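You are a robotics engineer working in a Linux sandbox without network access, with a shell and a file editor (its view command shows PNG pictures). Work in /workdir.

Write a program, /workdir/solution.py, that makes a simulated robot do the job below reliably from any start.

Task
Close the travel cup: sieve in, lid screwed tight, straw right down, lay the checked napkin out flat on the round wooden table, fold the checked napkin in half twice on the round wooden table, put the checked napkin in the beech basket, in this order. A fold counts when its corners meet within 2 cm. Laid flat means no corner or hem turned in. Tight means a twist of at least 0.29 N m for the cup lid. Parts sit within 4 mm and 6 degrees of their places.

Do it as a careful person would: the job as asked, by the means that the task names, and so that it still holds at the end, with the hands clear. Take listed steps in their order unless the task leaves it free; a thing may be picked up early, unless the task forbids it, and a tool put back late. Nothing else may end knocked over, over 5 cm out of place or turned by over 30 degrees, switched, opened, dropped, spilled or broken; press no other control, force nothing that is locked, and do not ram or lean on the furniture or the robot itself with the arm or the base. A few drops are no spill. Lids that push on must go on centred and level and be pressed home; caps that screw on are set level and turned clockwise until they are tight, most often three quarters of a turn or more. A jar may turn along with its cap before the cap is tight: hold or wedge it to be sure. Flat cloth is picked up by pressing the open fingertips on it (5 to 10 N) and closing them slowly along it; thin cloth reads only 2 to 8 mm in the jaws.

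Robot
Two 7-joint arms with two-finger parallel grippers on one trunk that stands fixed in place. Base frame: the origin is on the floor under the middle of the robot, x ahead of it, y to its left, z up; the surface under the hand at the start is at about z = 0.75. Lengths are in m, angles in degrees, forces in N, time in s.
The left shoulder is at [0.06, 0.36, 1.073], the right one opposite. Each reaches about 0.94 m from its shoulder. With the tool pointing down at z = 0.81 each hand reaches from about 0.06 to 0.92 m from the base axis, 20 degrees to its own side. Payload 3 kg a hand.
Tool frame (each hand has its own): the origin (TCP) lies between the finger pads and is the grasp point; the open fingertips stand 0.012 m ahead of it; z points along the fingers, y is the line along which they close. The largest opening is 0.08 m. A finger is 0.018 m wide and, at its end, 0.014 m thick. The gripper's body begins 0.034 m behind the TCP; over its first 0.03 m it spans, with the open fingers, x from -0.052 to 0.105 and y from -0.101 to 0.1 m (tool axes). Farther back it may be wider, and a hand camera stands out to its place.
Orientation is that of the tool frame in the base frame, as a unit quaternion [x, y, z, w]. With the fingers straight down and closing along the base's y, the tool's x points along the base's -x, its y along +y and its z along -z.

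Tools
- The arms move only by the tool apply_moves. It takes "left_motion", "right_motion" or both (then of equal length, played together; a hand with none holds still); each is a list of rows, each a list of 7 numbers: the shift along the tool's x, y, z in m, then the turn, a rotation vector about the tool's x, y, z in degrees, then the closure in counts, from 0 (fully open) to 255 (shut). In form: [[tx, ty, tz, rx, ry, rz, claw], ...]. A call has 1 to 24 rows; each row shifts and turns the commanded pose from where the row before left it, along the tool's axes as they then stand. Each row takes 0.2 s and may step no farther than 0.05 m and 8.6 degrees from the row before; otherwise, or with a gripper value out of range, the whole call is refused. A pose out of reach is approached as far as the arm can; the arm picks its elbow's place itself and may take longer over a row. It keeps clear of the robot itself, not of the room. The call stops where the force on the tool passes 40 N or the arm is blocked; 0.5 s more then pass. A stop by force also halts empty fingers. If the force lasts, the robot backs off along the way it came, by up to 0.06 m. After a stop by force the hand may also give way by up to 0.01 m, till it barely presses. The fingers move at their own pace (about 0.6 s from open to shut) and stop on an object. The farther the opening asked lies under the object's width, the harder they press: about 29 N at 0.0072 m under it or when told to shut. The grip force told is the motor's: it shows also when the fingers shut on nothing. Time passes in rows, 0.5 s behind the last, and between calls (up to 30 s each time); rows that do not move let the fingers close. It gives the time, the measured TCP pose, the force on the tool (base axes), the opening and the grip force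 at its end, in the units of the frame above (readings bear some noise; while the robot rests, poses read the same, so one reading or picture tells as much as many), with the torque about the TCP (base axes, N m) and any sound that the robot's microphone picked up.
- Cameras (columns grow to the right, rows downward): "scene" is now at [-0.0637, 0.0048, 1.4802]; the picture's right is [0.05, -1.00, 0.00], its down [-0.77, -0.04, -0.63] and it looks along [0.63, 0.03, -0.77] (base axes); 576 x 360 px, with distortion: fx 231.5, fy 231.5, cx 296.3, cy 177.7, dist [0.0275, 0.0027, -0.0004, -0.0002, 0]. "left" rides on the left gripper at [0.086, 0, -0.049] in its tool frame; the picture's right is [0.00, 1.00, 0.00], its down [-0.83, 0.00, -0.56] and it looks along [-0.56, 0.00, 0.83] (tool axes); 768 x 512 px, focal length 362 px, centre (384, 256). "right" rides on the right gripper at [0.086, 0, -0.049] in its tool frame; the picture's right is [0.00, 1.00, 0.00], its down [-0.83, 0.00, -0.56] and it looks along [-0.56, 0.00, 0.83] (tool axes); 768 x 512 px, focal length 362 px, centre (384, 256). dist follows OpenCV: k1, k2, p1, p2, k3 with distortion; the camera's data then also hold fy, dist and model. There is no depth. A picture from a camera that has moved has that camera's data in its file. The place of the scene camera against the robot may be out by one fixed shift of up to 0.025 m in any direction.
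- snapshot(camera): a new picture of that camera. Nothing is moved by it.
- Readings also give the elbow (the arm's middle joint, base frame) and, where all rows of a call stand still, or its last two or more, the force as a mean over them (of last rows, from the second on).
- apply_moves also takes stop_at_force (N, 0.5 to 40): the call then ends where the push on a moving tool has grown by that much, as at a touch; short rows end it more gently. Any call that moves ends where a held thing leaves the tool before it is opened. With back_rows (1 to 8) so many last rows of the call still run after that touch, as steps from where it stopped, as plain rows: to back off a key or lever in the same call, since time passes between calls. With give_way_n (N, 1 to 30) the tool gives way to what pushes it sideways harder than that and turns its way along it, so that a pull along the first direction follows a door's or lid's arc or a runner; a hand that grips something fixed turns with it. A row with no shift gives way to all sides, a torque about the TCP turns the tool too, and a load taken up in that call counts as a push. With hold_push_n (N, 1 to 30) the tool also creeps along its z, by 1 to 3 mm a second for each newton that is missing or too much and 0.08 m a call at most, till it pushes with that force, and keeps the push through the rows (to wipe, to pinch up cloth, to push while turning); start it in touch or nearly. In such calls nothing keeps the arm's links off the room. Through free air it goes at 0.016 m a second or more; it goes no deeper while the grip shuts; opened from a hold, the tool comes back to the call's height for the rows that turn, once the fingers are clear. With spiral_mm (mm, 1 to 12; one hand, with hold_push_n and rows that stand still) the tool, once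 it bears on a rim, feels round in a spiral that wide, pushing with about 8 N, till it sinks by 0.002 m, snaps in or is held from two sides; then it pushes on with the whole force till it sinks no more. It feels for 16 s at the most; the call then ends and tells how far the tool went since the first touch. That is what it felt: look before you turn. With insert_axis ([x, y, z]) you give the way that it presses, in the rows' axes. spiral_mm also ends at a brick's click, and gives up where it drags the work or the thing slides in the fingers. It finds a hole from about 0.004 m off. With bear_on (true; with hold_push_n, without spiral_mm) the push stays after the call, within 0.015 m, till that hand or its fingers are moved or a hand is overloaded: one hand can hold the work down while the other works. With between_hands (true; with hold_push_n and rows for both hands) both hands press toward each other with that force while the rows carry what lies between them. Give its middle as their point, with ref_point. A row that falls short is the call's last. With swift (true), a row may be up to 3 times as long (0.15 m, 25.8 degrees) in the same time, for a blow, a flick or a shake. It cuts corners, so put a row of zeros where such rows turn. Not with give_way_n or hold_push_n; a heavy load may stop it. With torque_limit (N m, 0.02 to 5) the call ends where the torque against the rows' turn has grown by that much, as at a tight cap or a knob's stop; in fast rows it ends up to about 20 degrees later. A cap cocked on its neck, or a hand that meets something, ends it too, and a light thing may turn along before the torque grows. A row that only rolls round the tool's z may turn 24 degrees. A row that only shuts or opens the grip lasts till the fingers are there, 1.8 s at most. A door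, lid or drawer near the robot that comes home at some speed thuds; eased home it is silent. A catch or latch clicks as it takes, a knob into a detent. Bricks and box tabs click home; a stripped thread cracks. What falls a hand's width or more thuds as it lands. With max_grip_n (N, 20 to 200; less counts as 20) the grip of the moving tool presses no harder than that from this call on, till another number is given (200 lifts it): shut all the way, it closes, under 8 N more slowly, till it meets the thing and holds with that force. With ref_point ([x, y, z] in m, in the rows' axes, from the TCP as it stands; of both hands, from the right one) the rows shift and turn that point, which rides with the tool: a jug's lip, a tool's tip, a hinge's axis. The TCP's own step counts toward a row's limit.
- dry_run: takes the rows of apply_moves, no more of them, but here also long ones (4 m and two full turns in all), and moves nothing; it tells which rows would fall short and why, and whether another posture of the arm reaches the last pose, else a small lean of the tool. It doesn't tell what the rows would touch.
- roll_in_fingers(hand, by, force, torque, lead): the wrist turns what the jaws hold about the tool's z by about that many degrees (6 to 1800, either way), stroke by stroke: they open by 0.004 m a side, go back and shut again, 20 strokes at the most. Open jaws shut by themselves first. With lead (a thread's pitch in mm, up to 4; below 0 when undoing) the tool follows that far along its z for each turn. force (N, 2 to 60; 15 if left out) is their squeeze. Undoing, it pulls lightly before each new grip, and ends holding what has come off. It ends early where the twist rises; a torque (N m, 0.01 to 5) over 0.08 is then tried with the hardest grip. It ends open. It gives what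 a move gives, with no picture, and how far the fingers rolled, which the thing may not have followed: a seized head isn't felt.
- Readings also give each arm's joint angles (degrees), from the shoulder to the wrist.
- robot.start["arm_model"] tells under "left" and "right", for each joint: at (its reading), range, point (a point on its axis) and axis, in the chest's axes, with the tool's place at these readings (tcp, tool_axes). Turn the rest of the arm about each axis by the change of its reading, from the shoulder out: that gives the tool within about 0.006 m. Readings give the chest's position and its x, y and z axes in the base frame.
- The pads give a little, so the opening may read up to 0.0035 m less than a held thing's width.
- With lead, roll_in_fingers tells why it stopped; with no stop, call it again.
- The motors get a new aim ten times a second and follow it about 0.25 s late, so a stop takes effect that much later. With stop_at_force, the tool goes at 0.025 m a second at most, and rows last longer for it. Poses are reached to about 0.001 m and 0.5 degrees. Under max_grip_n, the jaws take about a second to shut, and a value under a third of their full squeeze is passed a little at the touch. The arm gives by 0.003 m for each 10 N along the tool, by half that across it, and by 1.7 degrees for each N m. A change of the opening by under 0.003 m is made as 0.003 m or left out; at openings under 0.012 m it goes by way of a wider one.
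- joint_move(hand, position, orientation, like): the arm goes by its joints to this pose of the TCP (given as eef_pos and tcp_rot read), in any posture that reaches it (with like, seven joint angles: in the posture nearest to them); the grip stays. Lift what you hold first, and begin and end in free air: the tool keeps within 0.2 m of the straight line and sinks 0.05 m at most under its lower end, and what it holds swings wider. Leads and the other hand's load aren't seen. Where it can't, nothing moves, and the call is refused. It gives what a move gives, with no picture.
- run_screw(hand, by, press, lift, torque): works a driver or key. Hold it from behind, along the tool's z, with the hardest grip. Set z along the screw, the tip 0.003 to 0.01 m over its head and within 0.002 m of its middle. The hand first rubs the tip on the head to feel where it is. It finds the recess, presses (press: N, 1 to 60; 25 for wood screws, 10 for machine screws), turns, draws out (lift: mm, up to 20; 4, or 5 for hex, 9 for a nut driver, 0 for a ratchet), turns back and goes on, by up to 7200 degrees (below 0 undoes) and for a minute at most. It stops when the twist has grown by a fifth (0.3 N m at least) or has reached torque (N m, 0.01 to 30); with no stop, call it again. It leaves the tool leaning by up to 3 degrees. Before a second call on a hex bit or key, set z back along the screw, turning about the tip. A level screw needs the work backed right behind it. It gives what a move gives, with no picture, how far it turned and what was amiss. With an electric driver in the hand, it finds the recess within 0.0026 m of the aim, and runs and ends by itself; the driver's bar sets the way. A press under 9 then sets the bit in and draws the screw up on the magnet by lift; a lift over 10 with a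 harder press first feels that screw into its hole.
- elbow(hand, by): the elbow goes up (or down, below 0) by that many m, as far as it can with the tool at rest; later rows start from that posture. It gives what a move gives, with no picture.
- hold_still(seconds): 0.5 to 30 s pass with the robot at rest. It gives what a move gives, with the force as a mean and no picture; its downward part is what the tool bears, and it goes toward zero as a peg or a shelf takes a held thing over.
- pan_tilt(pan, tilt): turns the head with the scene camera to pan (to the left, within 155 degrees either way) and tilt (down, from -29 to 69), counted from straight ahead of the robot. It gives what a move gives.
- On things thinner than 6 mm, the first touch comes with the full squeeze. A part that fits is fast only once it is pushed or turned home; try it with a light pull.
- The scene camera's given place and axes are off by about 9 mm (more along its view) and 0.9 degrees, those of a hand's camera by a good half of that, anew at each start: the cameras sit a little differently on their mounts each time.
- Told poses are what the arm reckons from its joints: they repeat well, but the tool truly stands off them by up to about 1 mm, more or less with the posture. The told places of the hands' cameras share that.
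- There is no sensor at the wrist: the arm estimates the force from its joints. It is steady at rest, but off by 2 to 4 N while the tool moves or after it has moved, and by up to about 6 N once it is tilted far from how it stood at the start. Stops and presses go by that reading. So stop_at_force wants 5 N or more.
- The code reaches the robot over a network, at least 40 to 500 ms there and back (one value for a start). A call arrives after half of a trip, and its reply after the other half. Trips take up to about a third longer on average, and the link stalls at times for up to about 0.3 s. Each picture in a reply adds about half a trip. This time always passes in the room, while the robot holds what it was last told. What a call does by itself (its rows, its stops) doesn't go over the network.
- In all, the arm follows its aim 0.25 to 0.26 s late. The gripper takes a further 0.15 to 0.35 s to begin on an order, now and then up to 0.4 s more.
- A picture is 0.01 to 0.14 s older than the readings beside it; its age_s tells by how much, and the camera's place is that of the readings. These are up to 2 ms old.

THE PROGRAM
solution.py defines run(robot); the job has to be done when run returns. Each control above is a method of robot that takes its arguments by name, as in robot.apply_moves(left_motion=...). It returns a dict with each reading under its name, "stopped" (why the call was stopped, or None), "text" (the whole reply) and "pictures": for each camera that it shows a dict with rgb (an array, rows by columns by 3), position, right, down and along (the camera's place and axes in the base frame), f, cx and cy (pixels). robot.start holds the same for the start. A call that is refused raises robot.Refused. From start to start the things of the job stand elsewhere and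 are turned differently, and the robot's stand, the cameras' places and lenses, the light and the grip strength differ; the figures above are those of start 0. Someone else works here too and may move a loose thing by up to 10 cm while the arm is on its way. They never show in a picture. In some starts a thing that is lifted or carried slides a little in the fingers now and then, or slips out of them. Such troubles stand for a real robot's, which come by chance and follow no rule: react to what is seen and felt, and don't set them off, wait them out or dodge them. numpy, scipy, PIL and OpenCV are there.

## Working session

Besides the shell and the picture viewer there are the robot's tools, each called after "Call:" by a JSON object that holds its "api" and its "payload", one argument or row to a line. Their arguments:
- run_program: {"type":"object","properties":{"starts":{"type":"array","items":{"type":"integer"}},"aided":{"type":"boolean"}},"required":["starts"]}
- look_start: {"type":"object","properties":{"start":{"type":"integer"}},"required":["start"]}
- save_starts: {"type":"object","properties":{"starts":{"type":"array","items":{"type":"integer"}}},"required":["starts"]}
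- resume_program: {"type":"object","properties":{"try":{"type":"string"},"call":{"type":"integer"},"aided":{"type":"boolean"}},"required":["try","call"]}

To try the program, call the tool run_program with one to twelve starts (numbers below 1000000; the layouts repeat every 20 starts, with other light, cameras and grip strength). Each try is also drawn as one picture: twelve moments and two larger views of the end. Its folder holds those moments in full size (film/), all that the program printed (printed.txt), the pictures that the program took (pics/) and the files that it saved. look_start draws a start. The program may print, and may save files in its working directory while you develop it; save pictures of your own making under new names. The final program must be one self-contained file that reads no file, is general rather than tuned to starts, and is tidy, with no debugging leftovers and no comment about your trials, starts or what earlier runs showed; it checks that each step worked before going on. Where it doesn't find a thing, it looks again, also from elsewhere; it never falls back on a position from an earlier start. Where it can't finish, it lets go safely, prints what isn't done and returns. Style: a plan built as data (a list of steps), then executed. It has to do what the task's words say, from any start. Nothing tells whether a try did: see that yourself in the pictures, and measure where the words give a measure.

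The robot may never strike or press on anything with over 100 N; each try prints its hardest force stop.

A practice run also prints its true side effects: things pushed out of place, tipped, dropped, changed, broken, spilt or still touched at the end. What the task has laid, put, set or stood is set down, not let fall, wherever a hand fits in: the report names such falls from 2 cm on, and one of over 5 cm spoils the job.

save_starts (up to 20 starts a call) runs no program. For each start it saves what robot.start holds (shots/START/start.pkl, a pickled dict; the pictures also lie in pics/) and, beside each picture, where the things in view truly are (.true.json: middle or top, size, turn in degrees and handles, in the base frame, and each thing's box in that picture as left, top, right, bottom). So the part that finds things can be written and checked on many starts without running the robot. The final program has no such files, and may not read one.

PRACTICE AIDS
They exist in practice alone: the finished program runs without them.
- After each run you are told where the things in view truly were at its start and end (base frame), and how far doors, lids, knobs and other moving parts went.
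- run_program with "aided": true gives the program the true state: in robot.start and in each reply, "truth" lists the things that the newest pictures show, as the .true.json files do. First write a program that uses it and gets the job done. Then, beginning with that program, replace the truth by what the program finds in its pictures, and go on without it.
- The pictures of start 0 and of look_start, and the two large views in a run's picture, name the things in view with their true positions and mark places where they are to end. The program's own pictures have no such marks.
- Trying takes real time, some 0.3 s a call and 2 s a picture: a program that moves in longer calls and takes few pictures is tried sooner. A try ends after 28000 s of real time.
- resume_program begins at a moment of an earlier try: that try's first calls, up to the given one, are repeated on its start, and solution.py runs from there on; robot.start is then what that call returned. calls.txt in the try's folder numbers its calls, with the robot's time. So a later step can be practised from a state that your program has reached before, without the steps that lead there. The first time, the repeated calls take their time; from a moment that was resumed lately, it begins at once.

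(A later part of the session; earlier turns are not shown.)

```bash
cd /workdir; cat src/h_cloth.py
```

```text
# ---------------------------------------------------------------- the napkin's steps

TOUCH = TABLE + 0.016
HELD = TABLE + 0.028
HALF = NAPKIN / 2
BASKET_FLOOR = TABLE + 0.005
CRAMPED = 0.37  # nearer than this to its shoulder, a hand presses unsteadily


def square_outline(long, wide):
    corners = rectangle(long, wide, 0.001)
    return np.vstack([corners[::8], hull(corners, corners[:, :2], 40)[0]])


def best_choice(cost, bounds):
    return differential_evolution(cost, bounds, popsize=8, maxiter=40, tol=0, atol=3e-5, polish=False, seed=0).x


def side_by_side(middle, z, azimuth, half, pitch=0.0, splay=0.0, **more):
    """Waypoints for both hands, abreast of each other and with their cameras outward.

    `pitch` leans the fingers forward; `splay` leans the wrists apart, the right one 3 degrees less than the left.
    """
    forward, left = unit(azimuth), unit(azimuth + 90)
    leans = {"left": -splay * left, "right": max(splay - 3, 0) * left}
    return {hand: dict(to=at(middle + SIDE[hand] * half * left, z), azimuth=azimuth + 90 * SIDE[hand],
                       lean=pitch * forward + leans[hand], **more) for hand in HANDS}


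def by_hand(*stages):
    """Turn stages that give each hand a waypoint into a list of waypoints for each hand."""
    return {hand: [stage[hand] for stage in stages] for hand in stages[0]}


class NapkinWork:
    """Flattens, folds and stows the napkin.

    The work is done in a lane: the free square of the table that lies nearest to the robot.
    """

    CORNER_INSET, CORNER_SPAN = 0.013, 0.04
    PINCH_INSET, PINCH_SPAN, PINCH_PUSH = 0.011, 0.049, 14
    END_INSET, END_SPAN, END_PUSH, END_TILT = 0.015, 0.078, 22, 0.7
    SHORT_FLAP, LONG_FLAP, CARRY, LAY_INSET = 0.048, 0.068, 0.055, 0.017
    STROKE_PUSH, DRAW_PUSH, DRAW_TILT = 14, 12, 0.8
    OVERHANG, EDGE_LEAN, EDGE_GAP = 0.044, 50, 0.012

    def __init__(self, arms, scene):
        self.arms, self.scene = arms, scene
        self.centre, self.azimuth, self.seen, self.white = None, 0.0, None, {}
        self.fold_azimuth, self.loose_corner, self.floor, self.elbow = 0.0, None, TABLE, ELBOW_UP

    # -- looking

    def lane(self, along, across=0.0, z=TABLE):
        return at(self.centre + along * unit(self.azimuth) + across * unit(self.azimuth + 90), z)

    def choose_lane(self):
        square, near = square_outline(NAPKIN, NAPKIN), self.scene.napkin_place

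        def cost(choice):
            gap = self.scene.free(placed(square, np.r_[choice[:2], 0, 0, 0, choice[2]])).min()
            return -min(gap, 0.012) + 0.02 * length(choice[:2]) + 1e-4 * abs(choice[2])

        choice = best_choice(cost, [(near[0] - 0.15, near[0] + 0.15), (near[1] - 0.2, near[1] + 0.2), (-20, 20)])
        self.centre, self.azimuth = at(choice, TABLE), choice[2]

    def napkin_in(self, view, height=0.001, near=None):
        others, colour = (self.scene.bodies().values(), pale) if self.floor == TABLE else ((), unwooden)
        return Napkin(view, self.scene.napkin_place if near is None else near, others, self.floor + height, colour)

    def look(self, target=None, distance=0.42, height=0.001):
        """Look down on the whole napkin with the right hand, from elsewhere if the first view misses some of it."""
        target = self.lane(0) if target is None else at(target, TABLE)
        self.keep_left_clear()
        self.set_elbow(ELBOW_UP)
        self.seen = None
        for farther in (0.0, 0.05, 0.12):
            sight = looking_at(target, distance + farther, self.azimuth + 180, 24, 10)
            view = self.scene.view_from("right", dict(sight, jaws=OPEN))
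            for name in ("tray", "basket", "lid"):
                self.scene.watch(view, name)
            try:
                self.seen = self.napkin_in(view, height)
            except Failed:
                continue
            target = self.scene.napkin_place = self.seen.middle
            if self.seen.whole:
                break
        if self.seen is None:
            raise Failed("the napkin is not to be seen")
        return self.seen

    def keep_left_clear(self):
        rest = self.lane(-0.15, 0.41, 1.0)
        if self.arms.place("left")[1] < rest[1] - 0.02:
            self.scene.travel("left", dict(to=rest, azimuth=90, lean=LEVEL, jaws=OPEN))

    def set_elbow(self, elbow):
        """Bring the right arm into a posture, unless it has that one and has not drifted far from it."""
        if elbow != self.elbow or abs(self.arms.state["right_joint angles"][2] - elbow[2]) > 70:
            self.scene.travel("right", dict(to=(0.47, -0.46, 1.0), azimuth=270, lean=LEVEL, jaws=OPEN))
            self.arms.swing("right", elbow)
            self.elbow = elbow

    # -- handling

    def land(self, spots, push=8):
        """Set the fingertips down on their spots."""
        for hand, spot in spots.items():
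            self.scene.travel(hand, dict(spot, z=TABLE + 0.085))
        self.arms.move({hand: [dict(z=spot["to"][2] + 0.02), dict(z=spot["to"][2], rows=2)]
                        for hand, spot in spots.items()})
        self.arms.press({hand: [dict(rows=4)] for hand in spots}, push)
        if max(self.arms.place(hand)[2] for hand in spots) > TOUCH + 0.0045:
            raise Failed("something keeps the fingers off the table")

    def slide(self, spot, azimuth, jaws, *way):
        """Draw the cloth over the table under the right hand's fingertips."""
        self.land({"right": dict(to=at(spot, TOUCH), azimuth=azimuth, lean=LEVEL, jaws=jaws)})
        self.arms.press({"right": [*way, dict(rows=1)]}, 8.5, step=0.012, turn=4)
        self.arms.go("right", dict(z=TABLE + 0.07))

    def take_up(self, spots, closing, push):
        """Land, close the jaws along the cloth and lift it a little; `closing` gives a hand's next waypoints.

        Jaws that stick on a ridge of cloth ease off and close again. Where a hand gets no hold, the cloth is spread out.
        """
        arms = self.arms
        self.land(spots)
        for _ in range(4):
            if not arms.feel({hand: closing(hand) for hand in spots}, hold_push_n=push, max_grip_n=20):
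                break
        arms.each(spots, dict(z=HELD, lean=LEVEL), dict(rows=2), max_grip_n=200)
        for hand in list(spots) * 2:
            if 0.008 < arms.width(hand) < 0.02:
                arms.go(hand, dict(z=TOUCH + 0.003, rows=2), dict(jaws=arms.width(hand) + 0.006), dict(jaws=0),
                        dict(z=HELD, rows=2), dict(rows=2))
        if not self.holds_cloth(spots):
            self.spread(spots)
            raise Failed("the fingers get no hold on the cloth")

    def spread(self, spots):
        """Put the gathered cloth down and open the jaws along it, back to the spots where they landed."""
        arms = self.arms
        arms.move({hand: [dict(z=spot["to"][2] + 0.003, lean=spot["lean"], rows=2)] for hand, spot in spots.items()})
        arms.press({hand: [dict(rows=3), dict(to=spot["to"][:2], jaws=spot["jaws"], rows=10), dict(rows=2)]
                    for hand, spot in spots.items()}, 8)
        arms.each(spots, dict(z=TABLE + 0.07))

    def holds_cloth(self, hands=HANDS):
        return all(0.0008 < self.arms.width(hand) < 0.012 for hand in hands)

    def check_grip(self, hands=HANDS):
        if not self.holds_cloth(hands):
            raise Failed("the cloth has slipped out of the jaws")

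    def scoop(self, hems, inward, span, push=12, tilt=2, z=TOUCH):
        """Take hems: one finger pins the cloth while the other comes from the bare table and gathers it."""
        def closing(hand):
            left = max(self.arms.width(hand) - 0.013, 0)
            gather = dict(jaws=0.013 if left else 0, by=left / 2 * inward, rows=1 + int(left / 0.0045))
            return [gather, dict(jaws=0, by=0.004 * inward * (self.arms.width(hand) > 0.005)), dict(rows=2)]

        spots = {}
        for hand, hem in hems.items():
            spot = reaching(hand, at(hem + (span / 2 - 0.003) * inward, z), heading(inward) + 90 * SIDE[hand],
                            np.cross(inward, UP), 0.004)
            spots[hand] = dict(spot, lean=spot["lean"] + tilt * inward, jaws=span)
        self.take_up(spots, closing, push)

    def draw_top(self, hem):
        """Pin the lower layers at a hem with one finger and draw the top layer up to it with the other."""
        way, obstacles = min(hem.short - 0.004, 0.04), self.scene.obstacles()
        place = at(hem.place - (hem.short + 0.019) / 2 * hem.outward, TOUCH + 0.001)
        spots = [reaching("right", place, heading(hem.outward) + turn, np.cross(hem.outward, UP), 0.004)
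                 for turn in (-90, 90)]
        spots = [dict(spot, lean=spot["lean"] - self.DRAW_TILT * hem.outward, jaws=hem.short + 0.014) for spot in spots]
        spot = max(spots, key=lambda spot: min(clearance(obstacles, spot), 0.006)
                   - 1e-5 * abs(wrap(spot["azimuth"] - MID_AZIMUTH["right"])))
        if clearance(obstacles, spot) > 0.003:
            self.land({"right": spot}, self.DRAW_PUSH)
            draw = dict(jaws=spot["jaws"] - way, by=way / 2 * hem.outward, rows=1 + int(way / 0.003))
            self.arms.feel({"right": [draw, dict(rows=2)]}, hold_push_n=self.DRAW_PUSH, max_grip_n=20)
            self.arms.go("right", dict(by=0.05 * UP))

    def even_out(self, hems):
        """Draw the top layer out wherever it ends short; `hems` looks how the layers meet."""
        for _ in range(3):
            hem = max(hems(), key=lambda hem: hem.short)
            if hem.short < 0.014:
                break
            self.draw_top(hem)

    def between_hands(self):
        """The middle between the hands, the direction square to their line, and half their spacing."""
        left, right = map(self.arms.place, HANDS)
        return (left + right) / 2, heading(left - right) - 90, length(left - right) / 2

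    def carrying(self, keys, step, hinged=False):
        """Waypoints for both hands through keys of (middle, height, azimuth, half spacing), leaning as reach asks."""
        keys = np.array([np.r_[middle[:2], rest] for middle, *rest in keys])
        ways = {hand: [] for hand in HANDS}
        for before, after in zip(keys, keys[1:]):
            count = 1 + int((length((after - before)[:3]) + 0.003 * abs(after - before)[3]) / step)
            for key in np.linspace(before, after, count + 1)[1:]:
                for hand, pose in side_by_side(at(key), *key[2:]).items():
                    ways[hand].append(reaching(hand, pose["to"], pose["azimuth"], unit(key[3]) if hinged else None))
        return ways

    def carry(self, *keys, step=0.025, hinged=False):
        self.arms.move(self.carrying(keys, step, hinged), step=1.5 * step)
        self.check_grip()

    def lift_off(self):
        self.arms.move({hand: [dict(by=0.05 * UP), dict(by=0.09 * UP + 0.04 * unit(self.azimuth + 135 * SIDE[hand]))]
                        for hand in HANDS})

    # -- laying it out flat

    def open_corner(self, napkin, hand, partner=None):
        """The open corner that suits a hand best; with a partner, one that shares a hem with it."""
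        corners = [corner for corner in napkin.corners() if corner.doubt < 0.45
                   and (partner is None or (corner.white_hems - partner.white_hems) % 2)]
        if not corners:
            raise Failed("no corner of the napkin lies open")
        return min(corners, key=lambda corner: length(corner.tip - self.lane(-HALF, SIDE[hand] * HALF)) + corner.doubt / 3)

    def draw_out(self, napkin):
        """Draw a corner out of the heap, to where the left hand can take it."""
        corner, toward = self.open_corner(napkin, "left"), unit(self.azimuth + 105)
        spot = corner.tip + 0.028 * unit(corner.inward)
        least = 0.11 if napkin.area < 0.6 * NAPKIN ** 2 else 0.0
        way = next((way for way in np.arange(least, 0.3, 0.005) if spare_reach(
            "left", dict(to=spot + way * toward + 0.01 * UP, azimuth=60, lean=LEVEL)) > 0.012), least)
        if way:
            self.slide(spot, corner.inward - 90, 0.012, dict(by=way * toward))
        return bool(way)

    def take_corner(self, hand, corner):
        inward = corner.inward + 45 * SIDE[hand]
        self.scoop({hand: corner.tip + self.CORNER_INSET * unit(inward - 90 * SIDE[hand])}, unit(inward), self.CORNER_SPAN)

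    def drape(self):
        """Lift the held hem till the napkin hangs free, then lay it down from its far hem toward the robot."""
        arms, azimuth, half = self.arms, self.azimuth, HALF - self.CORNER_INSET
        middle, start, now = self.between_hands()
        top = (self.lane(-0.06), TABLE + 0.37, azimuth)
        self.carry((middle, HELD, start, now), (middle, TABLE + 0.05, start, min(now, half - 0.012)),
                   (self.lane(-0.07), TABLE + 0.17, azimuth, half - 0.012), (*top, half - 0.012), step=0.03)
        arms.feel(self.carrying([(*top, half - 0.012), (*top, half + 0.002)], 0.025), stop_at_force=5)
        half, far = self.between_hands()[2] - 0.002, 0.17
        while spare_reach("left", reaching("left", self.lane(far, half, TABLE + 0.31), 90)) < 0.003:
            far -= 0.005
        curve = [(self.lane(far - back), TABLE + height, azimuth, half) for back, height in (
            (0, 0.335), (0.003, 0.30), (0.135, 0.195), (0.24, 0.095), (0.298, 0.05), (0.313, 0.035))]
        self.carry((*top, half), curve[0], step=0.03)
        arms.each(HANDS, dict(rows=3))
        self.carry(*curve)
        arms.each(HANDS, dict(jaws=0.06, by=-0.025 * unit(azimuth), rows=5), dict(rows=1), dict(z=TABLE + 0.06), step=0.01)
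        self.lift_off()

    def flatten(self):
        self.choose_lane()
        napkin = self.look()
        if self.draw_out(napkin):
            napkin = self.look()
        first = self.open_corner(napkin, "left")
        near = self.open_corner(napkin, "right", first).tip
        self.scene.travel("right", dict(to=self.lane(-0.02, -0.2, 1.0), azimuth=self.azimuth + 230))
        self.take_corner("left", first)
        for _ in range(3):
            view = self.scene.view_from("right", looking_at(at(near, TABLE), 0.30, self.azimuth + 230, 20, 8))
            second = self.open_corner(self.napkin_in(view), "right", first)
            with suppress(Failed):
                self.take_corner("right", second)
                break
        self.check_grip()
        self.drape()
        far_left, far_right = self.look().quad(self.azimuth)[:2]
        far, forward = (far_left + far_right) / 2, unit(self.azimuth)
        pull = self.lane(HALF) - far
        pull += max(0.02 - pull @ forward, 0) * forward
        skew = wrap(heading(far_left - far_right) - 90 - self.azimuth)
        self.slide(far - 0.03 * forward, self.azimuth + 180, OPEN, dict(by=at(pull), turn=-skew, rows=2))

    def is_flat(self):
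        napkin = self.look()
        tips = np.array([corner.tip for corner in napkin.corners() if corner.doubt < 0.6]).reshape(-1, 3)
        quad = napkin.quad(self.azimuth)
        sharp = all(length(tips - corner).min(initial=1) < 0.0135 for corner in quad)
< truncated lines 293-407 >
...       ease = 0.008 + 0.2 * (length((stages[0]["right"]["to"] - SHOULDER["right"])[:2]) - CRAMPED)
        gaps = np.minimum([self.scene.free(np.vstack([strip, packet])).min(), reach, room - 0.008, ease], 0.008)
        return -gaps.sum() + 0.025 * drag - 0.018 * middle[0] + 1e-4 * abs(azimuth - self.azimuth)

    def glide(self, outline, start, goal, grip_turn, overhang=0.02):
        """Slide the folded cloth past the things about; `start` and `goal` each give its middle and its azimuth."""
        way, turn = [], goal[1] - start[1]
        for share in np.linspace(0, 1, 10)[1:]:
            straight = start[0] + share * (goal[0] - start[0])
            places = grid(straight, 0.06 * (share < 1), 0.004).reshape(-1, 3)
            turned = placed(outline, [0, 0, 0, 0, 0, start[1] + share * turn])
            gaps = self.scene.free(places[:, None] + turned, overhang).min(1)
            worth = np.minimum(gaps, 0.012) - 0.1 * length(places - straight)
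            way.append(dict(to=places[worth.argmax(), :2], turn=turn / 9))
        self.slide(start[0], start[1] + grip_turn, OPEN, *way)

    def turn_strip(self, napkin):
        """Turn the strip end on to the robot and slide it to where both hands can fold it."""
        obstacles = self.scene.obstacles()
        obstacles = obstacles[length((obstacles - self.centre)[:, :2]) < 0.35]
        along, across, skew, _ = best_choice(
            lambda c: self.fold_cost(self.lane(c[0], c[1]), self.azimuth + c[2], c[3], obstacles),
            [(-0.04, 0.17), (-0.09, 0.09), (-12, 12), (0, 0.2)])
        start = (napkin.quad(self.fold_azimuth).mean(0), self.fold_azimuth)
        goal = self.scene.napkin_place, self.fold_azimuth = self.lane(along, across), self.azimuth + skew
        self.glide(square_outline(NAPKIN + 0.01, HALF + 0.005), start, goal, 270)

    def fold_twice(self):
        """Take the strip's near end by both corners and lay it on the far end."""
        self.turn_strip(self.seen)
        far = self.take_end(self.look())
        self.carry_over(far)
        grips = self.lay_flap(far)
        self.loose_corner = far["right"]
        self.keep_left_clear()
        for share in (0.5, 0.96, 0):
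            grip, corner = ((1 - share) * places["right"] + share * places["left"] for places in (grips, far))
            self.unroll(grip, self.fold_azimuth, (corner - grip) @ unit(self.fold_azimuth))
        self.even_out(self.packet_hems)

    def take_end(self, napkin):
        """Scoop up the strip's near end and draw it back as far as the fold needs; returns the far corners."""
        far_left, far_right, near_right, near_left = quad = napkin.quad(self.fold_azimuth)
        azimuth = self.fold_azimuth = heading(far_left + far_right - near_left - near_right)
        forward, left, obstacles = unit(azimuth), unit(azimuth + 90), self.scene.obstacles()
        drag = min(np.arange(0, 0.2, 0.004), key=lambda drag: self.fold_cost(quad.mean(0), azimuth, drag, obstacles))
        hems = {}
        for hand, corner in (("right", near_right), ("left", near_left)):
            outward = SIDE[hand] * left
            side = napkin.edge(corner + 0.04 * (forward - outward), outward, 0.035)
            hems[hand] = napkin.edge(side - self.END_INSET * outward, -forward)
        self.set_elbow(ELBOW_OUT)
        self.scoop(hems, forward, self.END_SPAN, self.END_PUSH, self.END_TILT, TOUCH + 0.001)
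        middle, start, half = self.between_hands()
        self.arms.move(by_hand(side_by_side(middle - 0.3 * drag * forward, HELD, start, half - 0.0005, 0, 5),
                               side_by_side(middle - drag * forward, HELD, start, half - 0.0005, -6, 6)), step=0.015)
        self.scene.napkin_place = quad.mean(0) - drag * forward
        return {"left": far_left - drag * forward, "right": far_right - drag * forward}

    def see_far_corners(self, far):
        """Bring the far corners up to date from the hands' cameras; returns what each of them shows of the napkin."""
        self.check_grip()
        seen = {hand: self.napkin_in(self.scene.view(hand), 0.003, far[hand]) for hand in HANDS}
        for hand, napkin in seen.items():
            tip = napkin.tip(far[hand], unit(self.fold_azimuth + 45 * SIDE[hand]))
            far[hand] = far[hand] if tip is None else tip
        return seen

    def carry_over(self, far):
        """Carry the held end over the strip and pin it down where a long flap would reach the far corners."""
        arms, (middle, start, half), azimuth = self.arms, self.between_hands(), self.fold_azimuth
        forward = unit(azimuth)

        def near_goal(back, z, pitch, splay, **more):
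            self.fold_azimuth = azimuth + np.clip(wrap(heading(far["left"] - far["right"]) - 90 - azimuth), -4, 4)
            ahead, left = unit(self.fold_azimuth), unit(self.fold_azimuth + 90)
            along = (far["left"] - far["right"]) @ ahead / 2 - self.LONG_FLAP - back
            place = far["right"] + along * ahead + (self.LAY_INSET + half) * left
            return side_by_side(place, z, self.fold_azimuth, half, pitch, splay, **more)

        arms.move(by_hand(side_by_side(middle + 0.01 * forward, HELD + 0.007, start, half, -6, 6),
                          side_by_side(middle + self.CARRY * forward, HELD + self.CARRY, start, half, 0, 6),
                          near_goal(self.CARRY, TOUCH + self.CARRY, 0, 6), near_goal(0.028, TOUCH + 0.03, 4, 4),
                          {hand: dict(rows=2) for hand in HANDS}), step=0.015)
        self.see_far_corners(far)
        arms.move(by_hand(near_goal(0.001, TOUCH + 0.005, 4, 3), near_goal(0, TOUCH + 0.003, 4, 3, rows=2)), step=0.015)
        arms.press({hand: [dict(rows=4)] for hand in HANDS}, 6)

    def flap_pull(self, hand, napkin, corner):
        """How much farther a hand should draw the held end; the checks behind its fingers tell the flap's length."""
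        forward, inward = unit(self.fold_azimuth), unit(self.fold_azimuth - 90 * SIDE[hand])
        behind = at(self.arms.place(hand), TABLE + 0.004) - 0.04 * forward - 0.011 * inward
        usual = 0.04 + (self.SHORT_FLAP + self.LONG_FLAP) / 2 + 0.003
        hem = -napkin.seam(behind, -forward, inward, not self.white["left"], 1, -usual)
        pull, pose = np.clip((corner - behind) @ forward + 0.002 - hem, 0, 0.03), self.arms.waypoint(self.arms.aim[hand])
        while pull > 0 and clearance(self.scene.obstacles(), dict(pose, to=pose["to"] + (pull + 0.02) * forward)) < 0.004:
            pull = max(pull - 0.003, 0)
        return pull

    def lay_flap(self, far):
        """Draw the held end on till its hem will meet the far one and let go of it; returns where the hands were."""
        arms, forward = self.arms, unit(self.fold_azimuth)
        for _ in range(2):
            pulls = {hand: self.flap_pull(hand, seen, far[hand]) for hand, seen in self.see_far_corners(far).items()}
            pulls["left"] = np.clip(pulls["left"], pulls["right"] - 0.008, pulls["right"] + 0.008)
            goals = {hand: at(arms.place(hand)) + pull * forward for hand, pull in pulls.items()}
            left = normed(goals["left"] - goals["right"])
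            aside = np.clip(self.LAY_INSET - (goals["right"] - far["right"]) @ left, -0.008, 0.008)
            if max(*pulls.values(), abs(aside)) < 0.004:
                break
            arms.move({hand: [dict(z=TOUCH + 0.012, rows=2), dict(by=pull * forward + aside * left, rows=4),
                              dict(z=TOUCH + 0.003, rows=2)] for hand, pull in pulls.items()})
            arms.press({hand: [dict(rows=4)] for hand in HANDS}, 6)
        grips = {hand: arms.place(hand) for hand in HANDS}
        arms.press({hand: [dict(jaws=0.04, by=0.019 * forward + 0.001 * UP, rows=4), dict(rows=2)] for hand in HANDS}, 6)
        arms.each(HANDS, dict(z=TOUCH + 0.009, rows=2), dict(z=TOUCH + 0.06), step=0.015)
        self.lift_off()
        return grips

    def unroll(self, place, azimuth, flap):
        """Lay the gathered hem out: one finger pins the cloth while the other strokes on, and so up to the hem."""
        arms, forward, hem = self.arms, unit(azimuth), np.clip(flap - 0.008, 0.035, 0.07)

        def stance(z, behind, ahead, pitch, rows=1):
            """The waypoint with the two fingers that far ahead of the place, and leaning forward by the pitch."""
            slope, jaws = np.sin(np.radians(pitch)), ahead - behind
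            shift = (behind + jaws / 2 - 0.012 * slope) * forward + (jaws / 2 + 0.01) * abs(slope) * UP
            return dict(to=at(place, z) + shift, azimuth=azimuth - 90, lean=pitch * forward, jaws=jaws, rows=rows)

        start = (-0.05, -0.046, 0.8)
        stroke = [(-0.05, -0.015, 0.8, 4), (-0.05, 0.03, 10, 6), (-0.05, 0.03, 10), (-0.05, 0.03, 0, 3)]
        step = [(-0.05, 0.03, -5, 2), (0, 0.03, -8, 5), (0, 0.03, -8), (0, 0.03, 0.8, 2)]
        iron = [(0, hem, 0.8, 4), (0, hem, -1, 2), (0, hem, -1, 3)]
        self.land({"right": stance(TOUCH + 0.003, *start)}, self.STROKE_PUSH)
        z = arms.aim["right"][2] - stance(0, *start)["to"][2]
        arms.press({"right": [stance(z, *key) for key in stroke + step + iron]}, self.STROKE_PUSH)
        arms.go("right", dict(by=0.01 * UP), dict(z=TOUCH + 0.06))

    def packet(self):
        """Look straight down on the corner at which the napkin's own four corners lie; returns the packet's quad."""
        napkin = self.look(self.loose_corner + 0.035 * unit(self.fold_azimuth + 135), 0.32, 0.005)
        quad = napkin.quad(self.fold_azimuth)
        self.loose_corner, self.fold_azimuth = quad[1], heading(quad[3] - quad[1]) - 135
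        return quad

    def packet_hems(self):
        """How the layers meet at the loose corners of the napkin folded twice."""
        tip, white = self.packet()[1], (not self.white["left"], not self.white["far"])
        return self.seen.hems(tip, (self.fold_azimuth + 180, self.fold_azimuth + 90), white)

    def is_folded_twice(self):
        short = length([max(hem.short, 0) for hem in self.packet_hems()])
        quad = self.seen.quad(self.fold_azimuth)
        return short < 0.022 and length(quad - np.roll(quad, 1, 0)).max() < HALF + 0.03 and self.seen.checks >= 22

    # -- into the basket

    def stow(self):
        """Take the packet by its four corners together and lay it along a diagonal of the basket."""
        self.find_basket()
        edge, inward = self.slide_to_edge(self.packet())
        self.take_at_edge(edge, inward)
        self.lay_in_basket(inward)

    def find_basket(self):
        scene = self.scene
        sight = looking_at(scene.place("basket"), 0.36, self.azimuth + 180, 24, 10)
        if not scene.refind([scene.view_from("right", sight)], "basket"):
            raise Failed("the basket is not to be seen")

    def under_edge(self, edge, inward, out, height, jaws=OPEN, **more):
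        """The waypoint with the right hand's lower fingertip that far outside the table's edge and above it."""
        pose = dict(azimuth=inward + 90, lean=self.EDGE_LEAN * unit(inward), jaws=jaws, **more)
        tip = edge - out * unit(inward) + height * UP
        return dict(pose, to=tip + tool_axes(pose["azimuth"], pose["lean"]) @ (0, jaws / 2, -0.012))

    def slide_to_edge(self, quad):
        """Slide the packet till its loose corners hang over the table's edge; returns that place and the way in."""
        table, square = self.scene.place("table"), square_outline(HALF + 0.008, HALF + 0.008)
        to_middle, toward = length(quad[1] - quad.mean(0)), heading(SHOULDER["right"] - table)

        def layout(bearing, skew):
            edge, inward = table + TABLE_RADIUS * unit(bearing), bearing - 180 + skew
            return edge, inward, edge + (to_middle - self.OVERHANG) * unit(inward)

        def cost(choice):
            edge, inward, middle = layout(*choice)
            room = self.scene.free(placed(square, np.r_[middle, 0, 0, inward - 135]), 0.08).min()
            reach = spare_reach("right", self.under_edge(edge, inward, 0.045, 0))
            return -min(room, 0.012) - 0.15 * min(reach, 0.08) + 5e-5 * abs(choice[1])

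        edge, inward, middle = layout(*best_choice(cost, [(toward % 360 + 5, toward % 360 + 45), (-10, 18)]))
        start = (quad.mean(0), self.fold_azimuth)
        self.glide(square, start, (middle, wrap(inward - 135, self.fold_azimuth - 90)), 225, 0.08)
        return edge, inward

    def take_at_edge(self, edge, inward):
        """Hook the lower finger under the hanging corners, raise them and shut the jaws on them."""
        arms, at_edge = self.arms, partial(self.under_edge, edge, inward)
        self.scene.travel("right", dict(to=edge + 0.2 * UP + 0.05 * unit(inward), azimuth=inward + 90, jaws=OPEN))
        arms.swing("right", ELBOW_IN, at_edge(0.03, 0.11))
        arms.go("right", at_edge(0.045, 0.05), at_edge(0.048, -0.052), dict(rows=1))
        arms.feel({"right": [at_edge(0.007, -0.052)]}, stop_at_force=6)
        arms.go("right", at_edge(0.008, -0.03), at_edge(0.01, -0.012), at_edge(self.EDGE_GAP, 0.002), dict(rows=1),
                step=0.008)
        arms.go("right", at_edge(self.EDGE_GAP, 0.002, 0.013, rows=10), at_edge(self.EDGE_GAP, 0.002, 0), dict(rows=2),
                max_grip_n=200)
        arms.go("right", dict(by=0.04 * UP + 0.005 * unit(inward)), step=0.015)
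        self.check_grip(["right"])

    def lay_in_basket(self, inward):
        arms, basket, flap = self.arms, self.scene.place("basket"), self.OVERHANG - self.EDGE_GAP
        hang = HALF * np.sqrt(2) - flap + 0.004
        top, near = TOUCH + hang, flap - 0.105

        def laying(azimuth):
            return [reaching("right", at(basket + along * unit(azimuth), z), azimuth + 90) for along, z in (
                (0.135, top + 0.055), (0.135, top), (near + 0.025, TABLE + 0.055), (near, TABLE + 0.035))]

        azimuth = wrap(self.scene.poses["basket"][5] + 45, inward, 90)
        arms.go("right", dict(by=0.5 * hang * unit(inward), z=top + 0.05, lean=LEVEL), dict(rows=3), step=0.02)
        way = laying(azimuth)
        arms.go("right", way[0], dict(rows=4), *way[1:], step=0.015, turn=5)
        self.check_grip(["right"])
        arms.go("right", dict(jaws=0.03, by=-0.012 * unit(azimuth), rows=6), dict(rows=2), dict(z=TABLE + 0.1))
        self.floor, self.scene.napkin_place = BASKET_FLOOR, basket
        self.loose_corner, self.fold_azimuth = basket - 0.12 * unit(azimuth), azimuth - 135

    def is_stowed(self):
        return self.is_folded_twice() and self.scene.outside("basket", self.seen.outline).max() < -0.002

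    def let_go(self):
        """Set down whatever cloth the hands hold, open them and raise them."""
        arms = self.arms
        for hand in HANDS:
            if 0.0008 < arms.width(hand) < 0.02 and arms.aim[hand][2] > HELD + 0.03:
                arms.feel({hand: [dict(z=HELD + 0.03)]}, stop_at_force=10)
        arms.feel({hand: [dict(jaws=0.05), dict(rows=3), dict(z=max(arms.aim[hand][2], 0.88))] for hand in HANDS})
```

```bash
cd /workdir; sed -n 290,410p src/h_cloth.py
```

```text
        tips = np.array([corner.tip for corner in napkin.corners() if corner.doubt < 0.6]).reshape(-1, 3)
        quad = napkin.quad(self.azimuth)
        sharp = all(length(tips - corner).min(initial=1) < 0.0135 for corner in quad)
        return sharp and napkin.checks >= 98 and length(quad - np.roll(quad, 1, 0)).min() > NAPKIN - 0.015

    # -- the first fold

    def midline_spots(self, napkin):
        """Where the hands pinch the two ends of the line that halves the napkin."""
        far_left, far_right, near_right, near_left = napkin.quad(self.azimuth)
        left, back = normed(far_left + near_left - far_right - near_right), normed(near_left - far_left)
        self.white = {"far": napkin.has_white_hem(-back), "left": napkin.has_white_hem(left)}
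        ends = {}
        for hand, far, near in (("left", far_left, near_left), ("right", far_right, near_right)):
            outward, along = SIDE[hand] * left, normed(near - far)
            end = napkin.edge((far + near) / 2 - 0.04 * outward, outward)
            ends[hand] = end + napkin.seam(end, along, -outward, self.white["far"]) * along
        left = normed(ends["left"] - ends["right"])
        return {hand: dict(to=at(end - self.PINCH_INSET * SIDE[hand] * left, TOUCH + 0.001),
                           azimuth=heading(SIDE[hand] * left), lean=LEVEL, jaws=self.PINCH_SPAN)
                for hand, end in ends.items()}

    def margins(self, stages, obstacles):
        """The least reach to spare and the least room from the things about that the hands have at these waypoints."""
        poses = [pair for stage in stages for pair in stage.items()]
        return min(spare_reach(*pair) for pair in poses), min(clearance(obstacles, pose) for _, pose in poses)

    def tent_curve(self, along, across, skew):
        """The keys by which the napkin, hanging from its midline, is laid down that far from the usual place."""
        azimuth, hang = self.azimuth + skew, HALF - self.PINCH_SPAN / 2 + 0.012
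        end = self.lane(along - hang - 0.01, across)
        sweep = [(hang + 0.04, hang + 0.045), (hang + 0.04, hang + 0.015)]
        slope = [(height + 0.016, height) for height in np.linspace(hang - 0.012, 0.045, 6)]
        return [(end + ahead * unit(azimuth), TABLE + height, azimuth)
                for ahead, height in [*sweep, *slope, (0.01, 0.03), (0, 0.022)]]

    def tent_cost(self, along, across, skew, obstacles):
        curve = self.tent_curve(along, across, skew)
        end, _, azimuth = curve[-1]
        stages = [{hand: dict(reaching(hand, pose["to"], pose["azimuth"], unit(azimuth)), jaws=0)
                   for hand, pose in side_by_side(*key, HALF - self.PINCH_INSET).items()} for key in curve]
        pitches = np.array([pose["lean"] @ unit(azimuth) for stage in stages for pose in stage.values()])
        strip = placed(square_outline(HALF, NAPKIN), np.r_[end + 0.055 * unit(azimuth), 0, 0, azimuth])
        gap = min(*self.margins(stages, obstacles), self.scene.free(strip, 0.015).min())
        return (-min(gap, 0.008) + 0.01 * (abs(along) + abs(across))
                + 1e-4 * (abs(skew) + 0.5 * pitches.max() - 2 * min(pitches.min() + 8, 0)))

    def draw_within_reach(self):
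        """Slide the flat napkin toward the robot as far as the hands need to get at its midline."""
        forward, obstacles, spots = unit(self.azimuth), self.scene.obstacles(), self.midline_spots(self.seen)
        back = max(np.arange(0, 0.1, 0.005), key=lambda back: min(0.003, *self.margins(
            [{hand: dict(spot, to=spot["to"] - back * forward) for hand, spot in spots.items()}], obstacles)) - back / 15)
        if back:
            spot = self.seen.quad(self.azimuth)[2:].mean(0) + 0.03 * forward
            while min(spare_reach("right", dict(to=at(spot - back * forward, TOUCH), azimuth=180, lean=LEVEL)),
                      self.scene.free(spot - back * forward)) < 0.005:
                spot += 0.005 * forward
            self.slide(spot, self.azimuth + 180, OPEN, dict(by=-back * forward, rows=2))
            self.look()

    def pinch_midline(self):
        spots = self.midline_spots(self.seen)
        if length((spots["right"]["to"] - SHOULDER["right"])[:2]) < CRAMPED + 0.08:
            self.set_elbow(ELBOW_OUT)
        self.take_up(dict(reversed(spots.items())), lambda hand: [dict(jaws=0), dict(rows=2)], self.PINCH_PUSH)

    def fold_once(self):
        """Lift the napkin by its midline, so that both halves hang alike, and lay it down toward the robot."""
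        arms, obstacles = self.arms, self.scene.obstacles()
        self.draw_within_reach()
        curve = self.tent_curve(*best_choice(lambda choice: self.tent_cost(*choice, obstacles),
                                             [(-0.03, 0.06), (-0.03, 0.03), (-12, 12)]))
        self.pinch_midline()
        middle, start, half = self.between_hands()
        curve, half = [(*key, half - 0.0005) for key in curve], half - 0.0005
        forward = unit(curve[0][2])
        self.carry((middle, HELD, start, half), (middle, curve[0][1], start, half), curve[0], step=0.02, hinged=True)
        arms.each(HANDS, dict(rows=3))
        self.carry(*curve, step=0.015, hinged=True)
        arms.each(HANDS, dict(jaws=0.03, by=-0.013 * forward - 0.001 * UP, rows=3),
                  dict(by=-self.PINCH_SPAN / 3 * forward + 0.003 * UP, rows=2), dict(z=TABLE + 0.05), step=0.012)
        self.lift_off()
        self.fold_azimuth, self.scene.napkin_place = curve[0][2] + 90, curve[-1][0] + HALF / 3 * forward
        self.even_out(self.strip_hems)

    def strip_hems(self):
        """How the layers meet at the two open corners of the napkin folded once."""
        napkin, white = self.look(self.scene.napkin_place, 0.35, 0.002), self.white
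        _, far, near, _ = napkin.quad(self.fold_azimuth)
        along = self.fold_azimuth = heading(far - near)
        return (napkin.hems(far, (along + 90, along + 180), (white["far"], white["left"]))
                + napkin.hems(near, (along + 90, along), (white["far"], not white["left"])))

    def is_folded_once(self):
        short = max(hem.short for hem in self.strip_hems())
        quad = self.seen.quad(self.fold_azimuth)
        far, right, near, _ = length(quad - np.roll(quad, -1, 0))
        return short < 0.02 and right < NAPKIN + 0.022 and max(far, near) < HALF + 0.022 and self.seen.checks >= 45

    # -- the second fold

    def fold_stages(self, near, azimuth, drag):
        """The hands' waypoints that matter when the strip's end at `near` is scooped, drawn back and carried over."""
        half, start, end = HALF / 2 + 0.005 - self.END_INSET, self.LONG_FLAP - drag, NAPKIN - drag - self.SHORT_FLAP
        stages = [(-0.005, TOUCH, 0, 0, 0), (0.036, TOUCH, 0, 0, OPEN), (start, HELD, -8, 6, 0),
                  (start + self.CARRY, HELD + self.CARRY, 0, 6, 0), (end - 0.075, TOUCH + self.CARRY, 0, 6, 0),
                  (end, TOUCH, 6, 3, 0), (end + 0.02, TOUCH, 8, 3, 0.04), (end + 0.02, TOUCH + 0.05, 8, 3, 0.04)]
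        return [side_by_side(near + along * unit(azimuth), z, azimuth, half, pitch, splay, jaws=jaws)
                for along, z, pitch, splay, jaws in stages]

    def fold_cost(self, middle, azimuth, drag, obstacles):
        forward = unit(azimuth)
        strip = placed(square_outline(NAPKIN + 0.01, HALF + 0.005), np.r_[middle, 0, 0, azimuth])
        end = middle + (HALF / 2 - drag) * forward
        packet = placed(square_outline(HALF + 0.01, HALF + 0.01), np.r_[end, 0, 0, azimuth])
        stages = self.fold_stages(middle - HALF * forward, azimuth, drag)
        reach, room = self.margins(stages, obstacles)
        ease = 0.008 + 0.2 * (length((stages[0]["right"]["to"] - SHOULDER["right"])[:2]) - CRAMPED)
        gaps = np.minimum([self.scene.free(np.vstack([strip, packet])).min(), reach, room - 0.008, ease], 0.008)
        return -gaps.sum() + 0.025 * drag - 0.018 * middle[0] + 1e-4 * abs(azimuth - self.azimuth)
```

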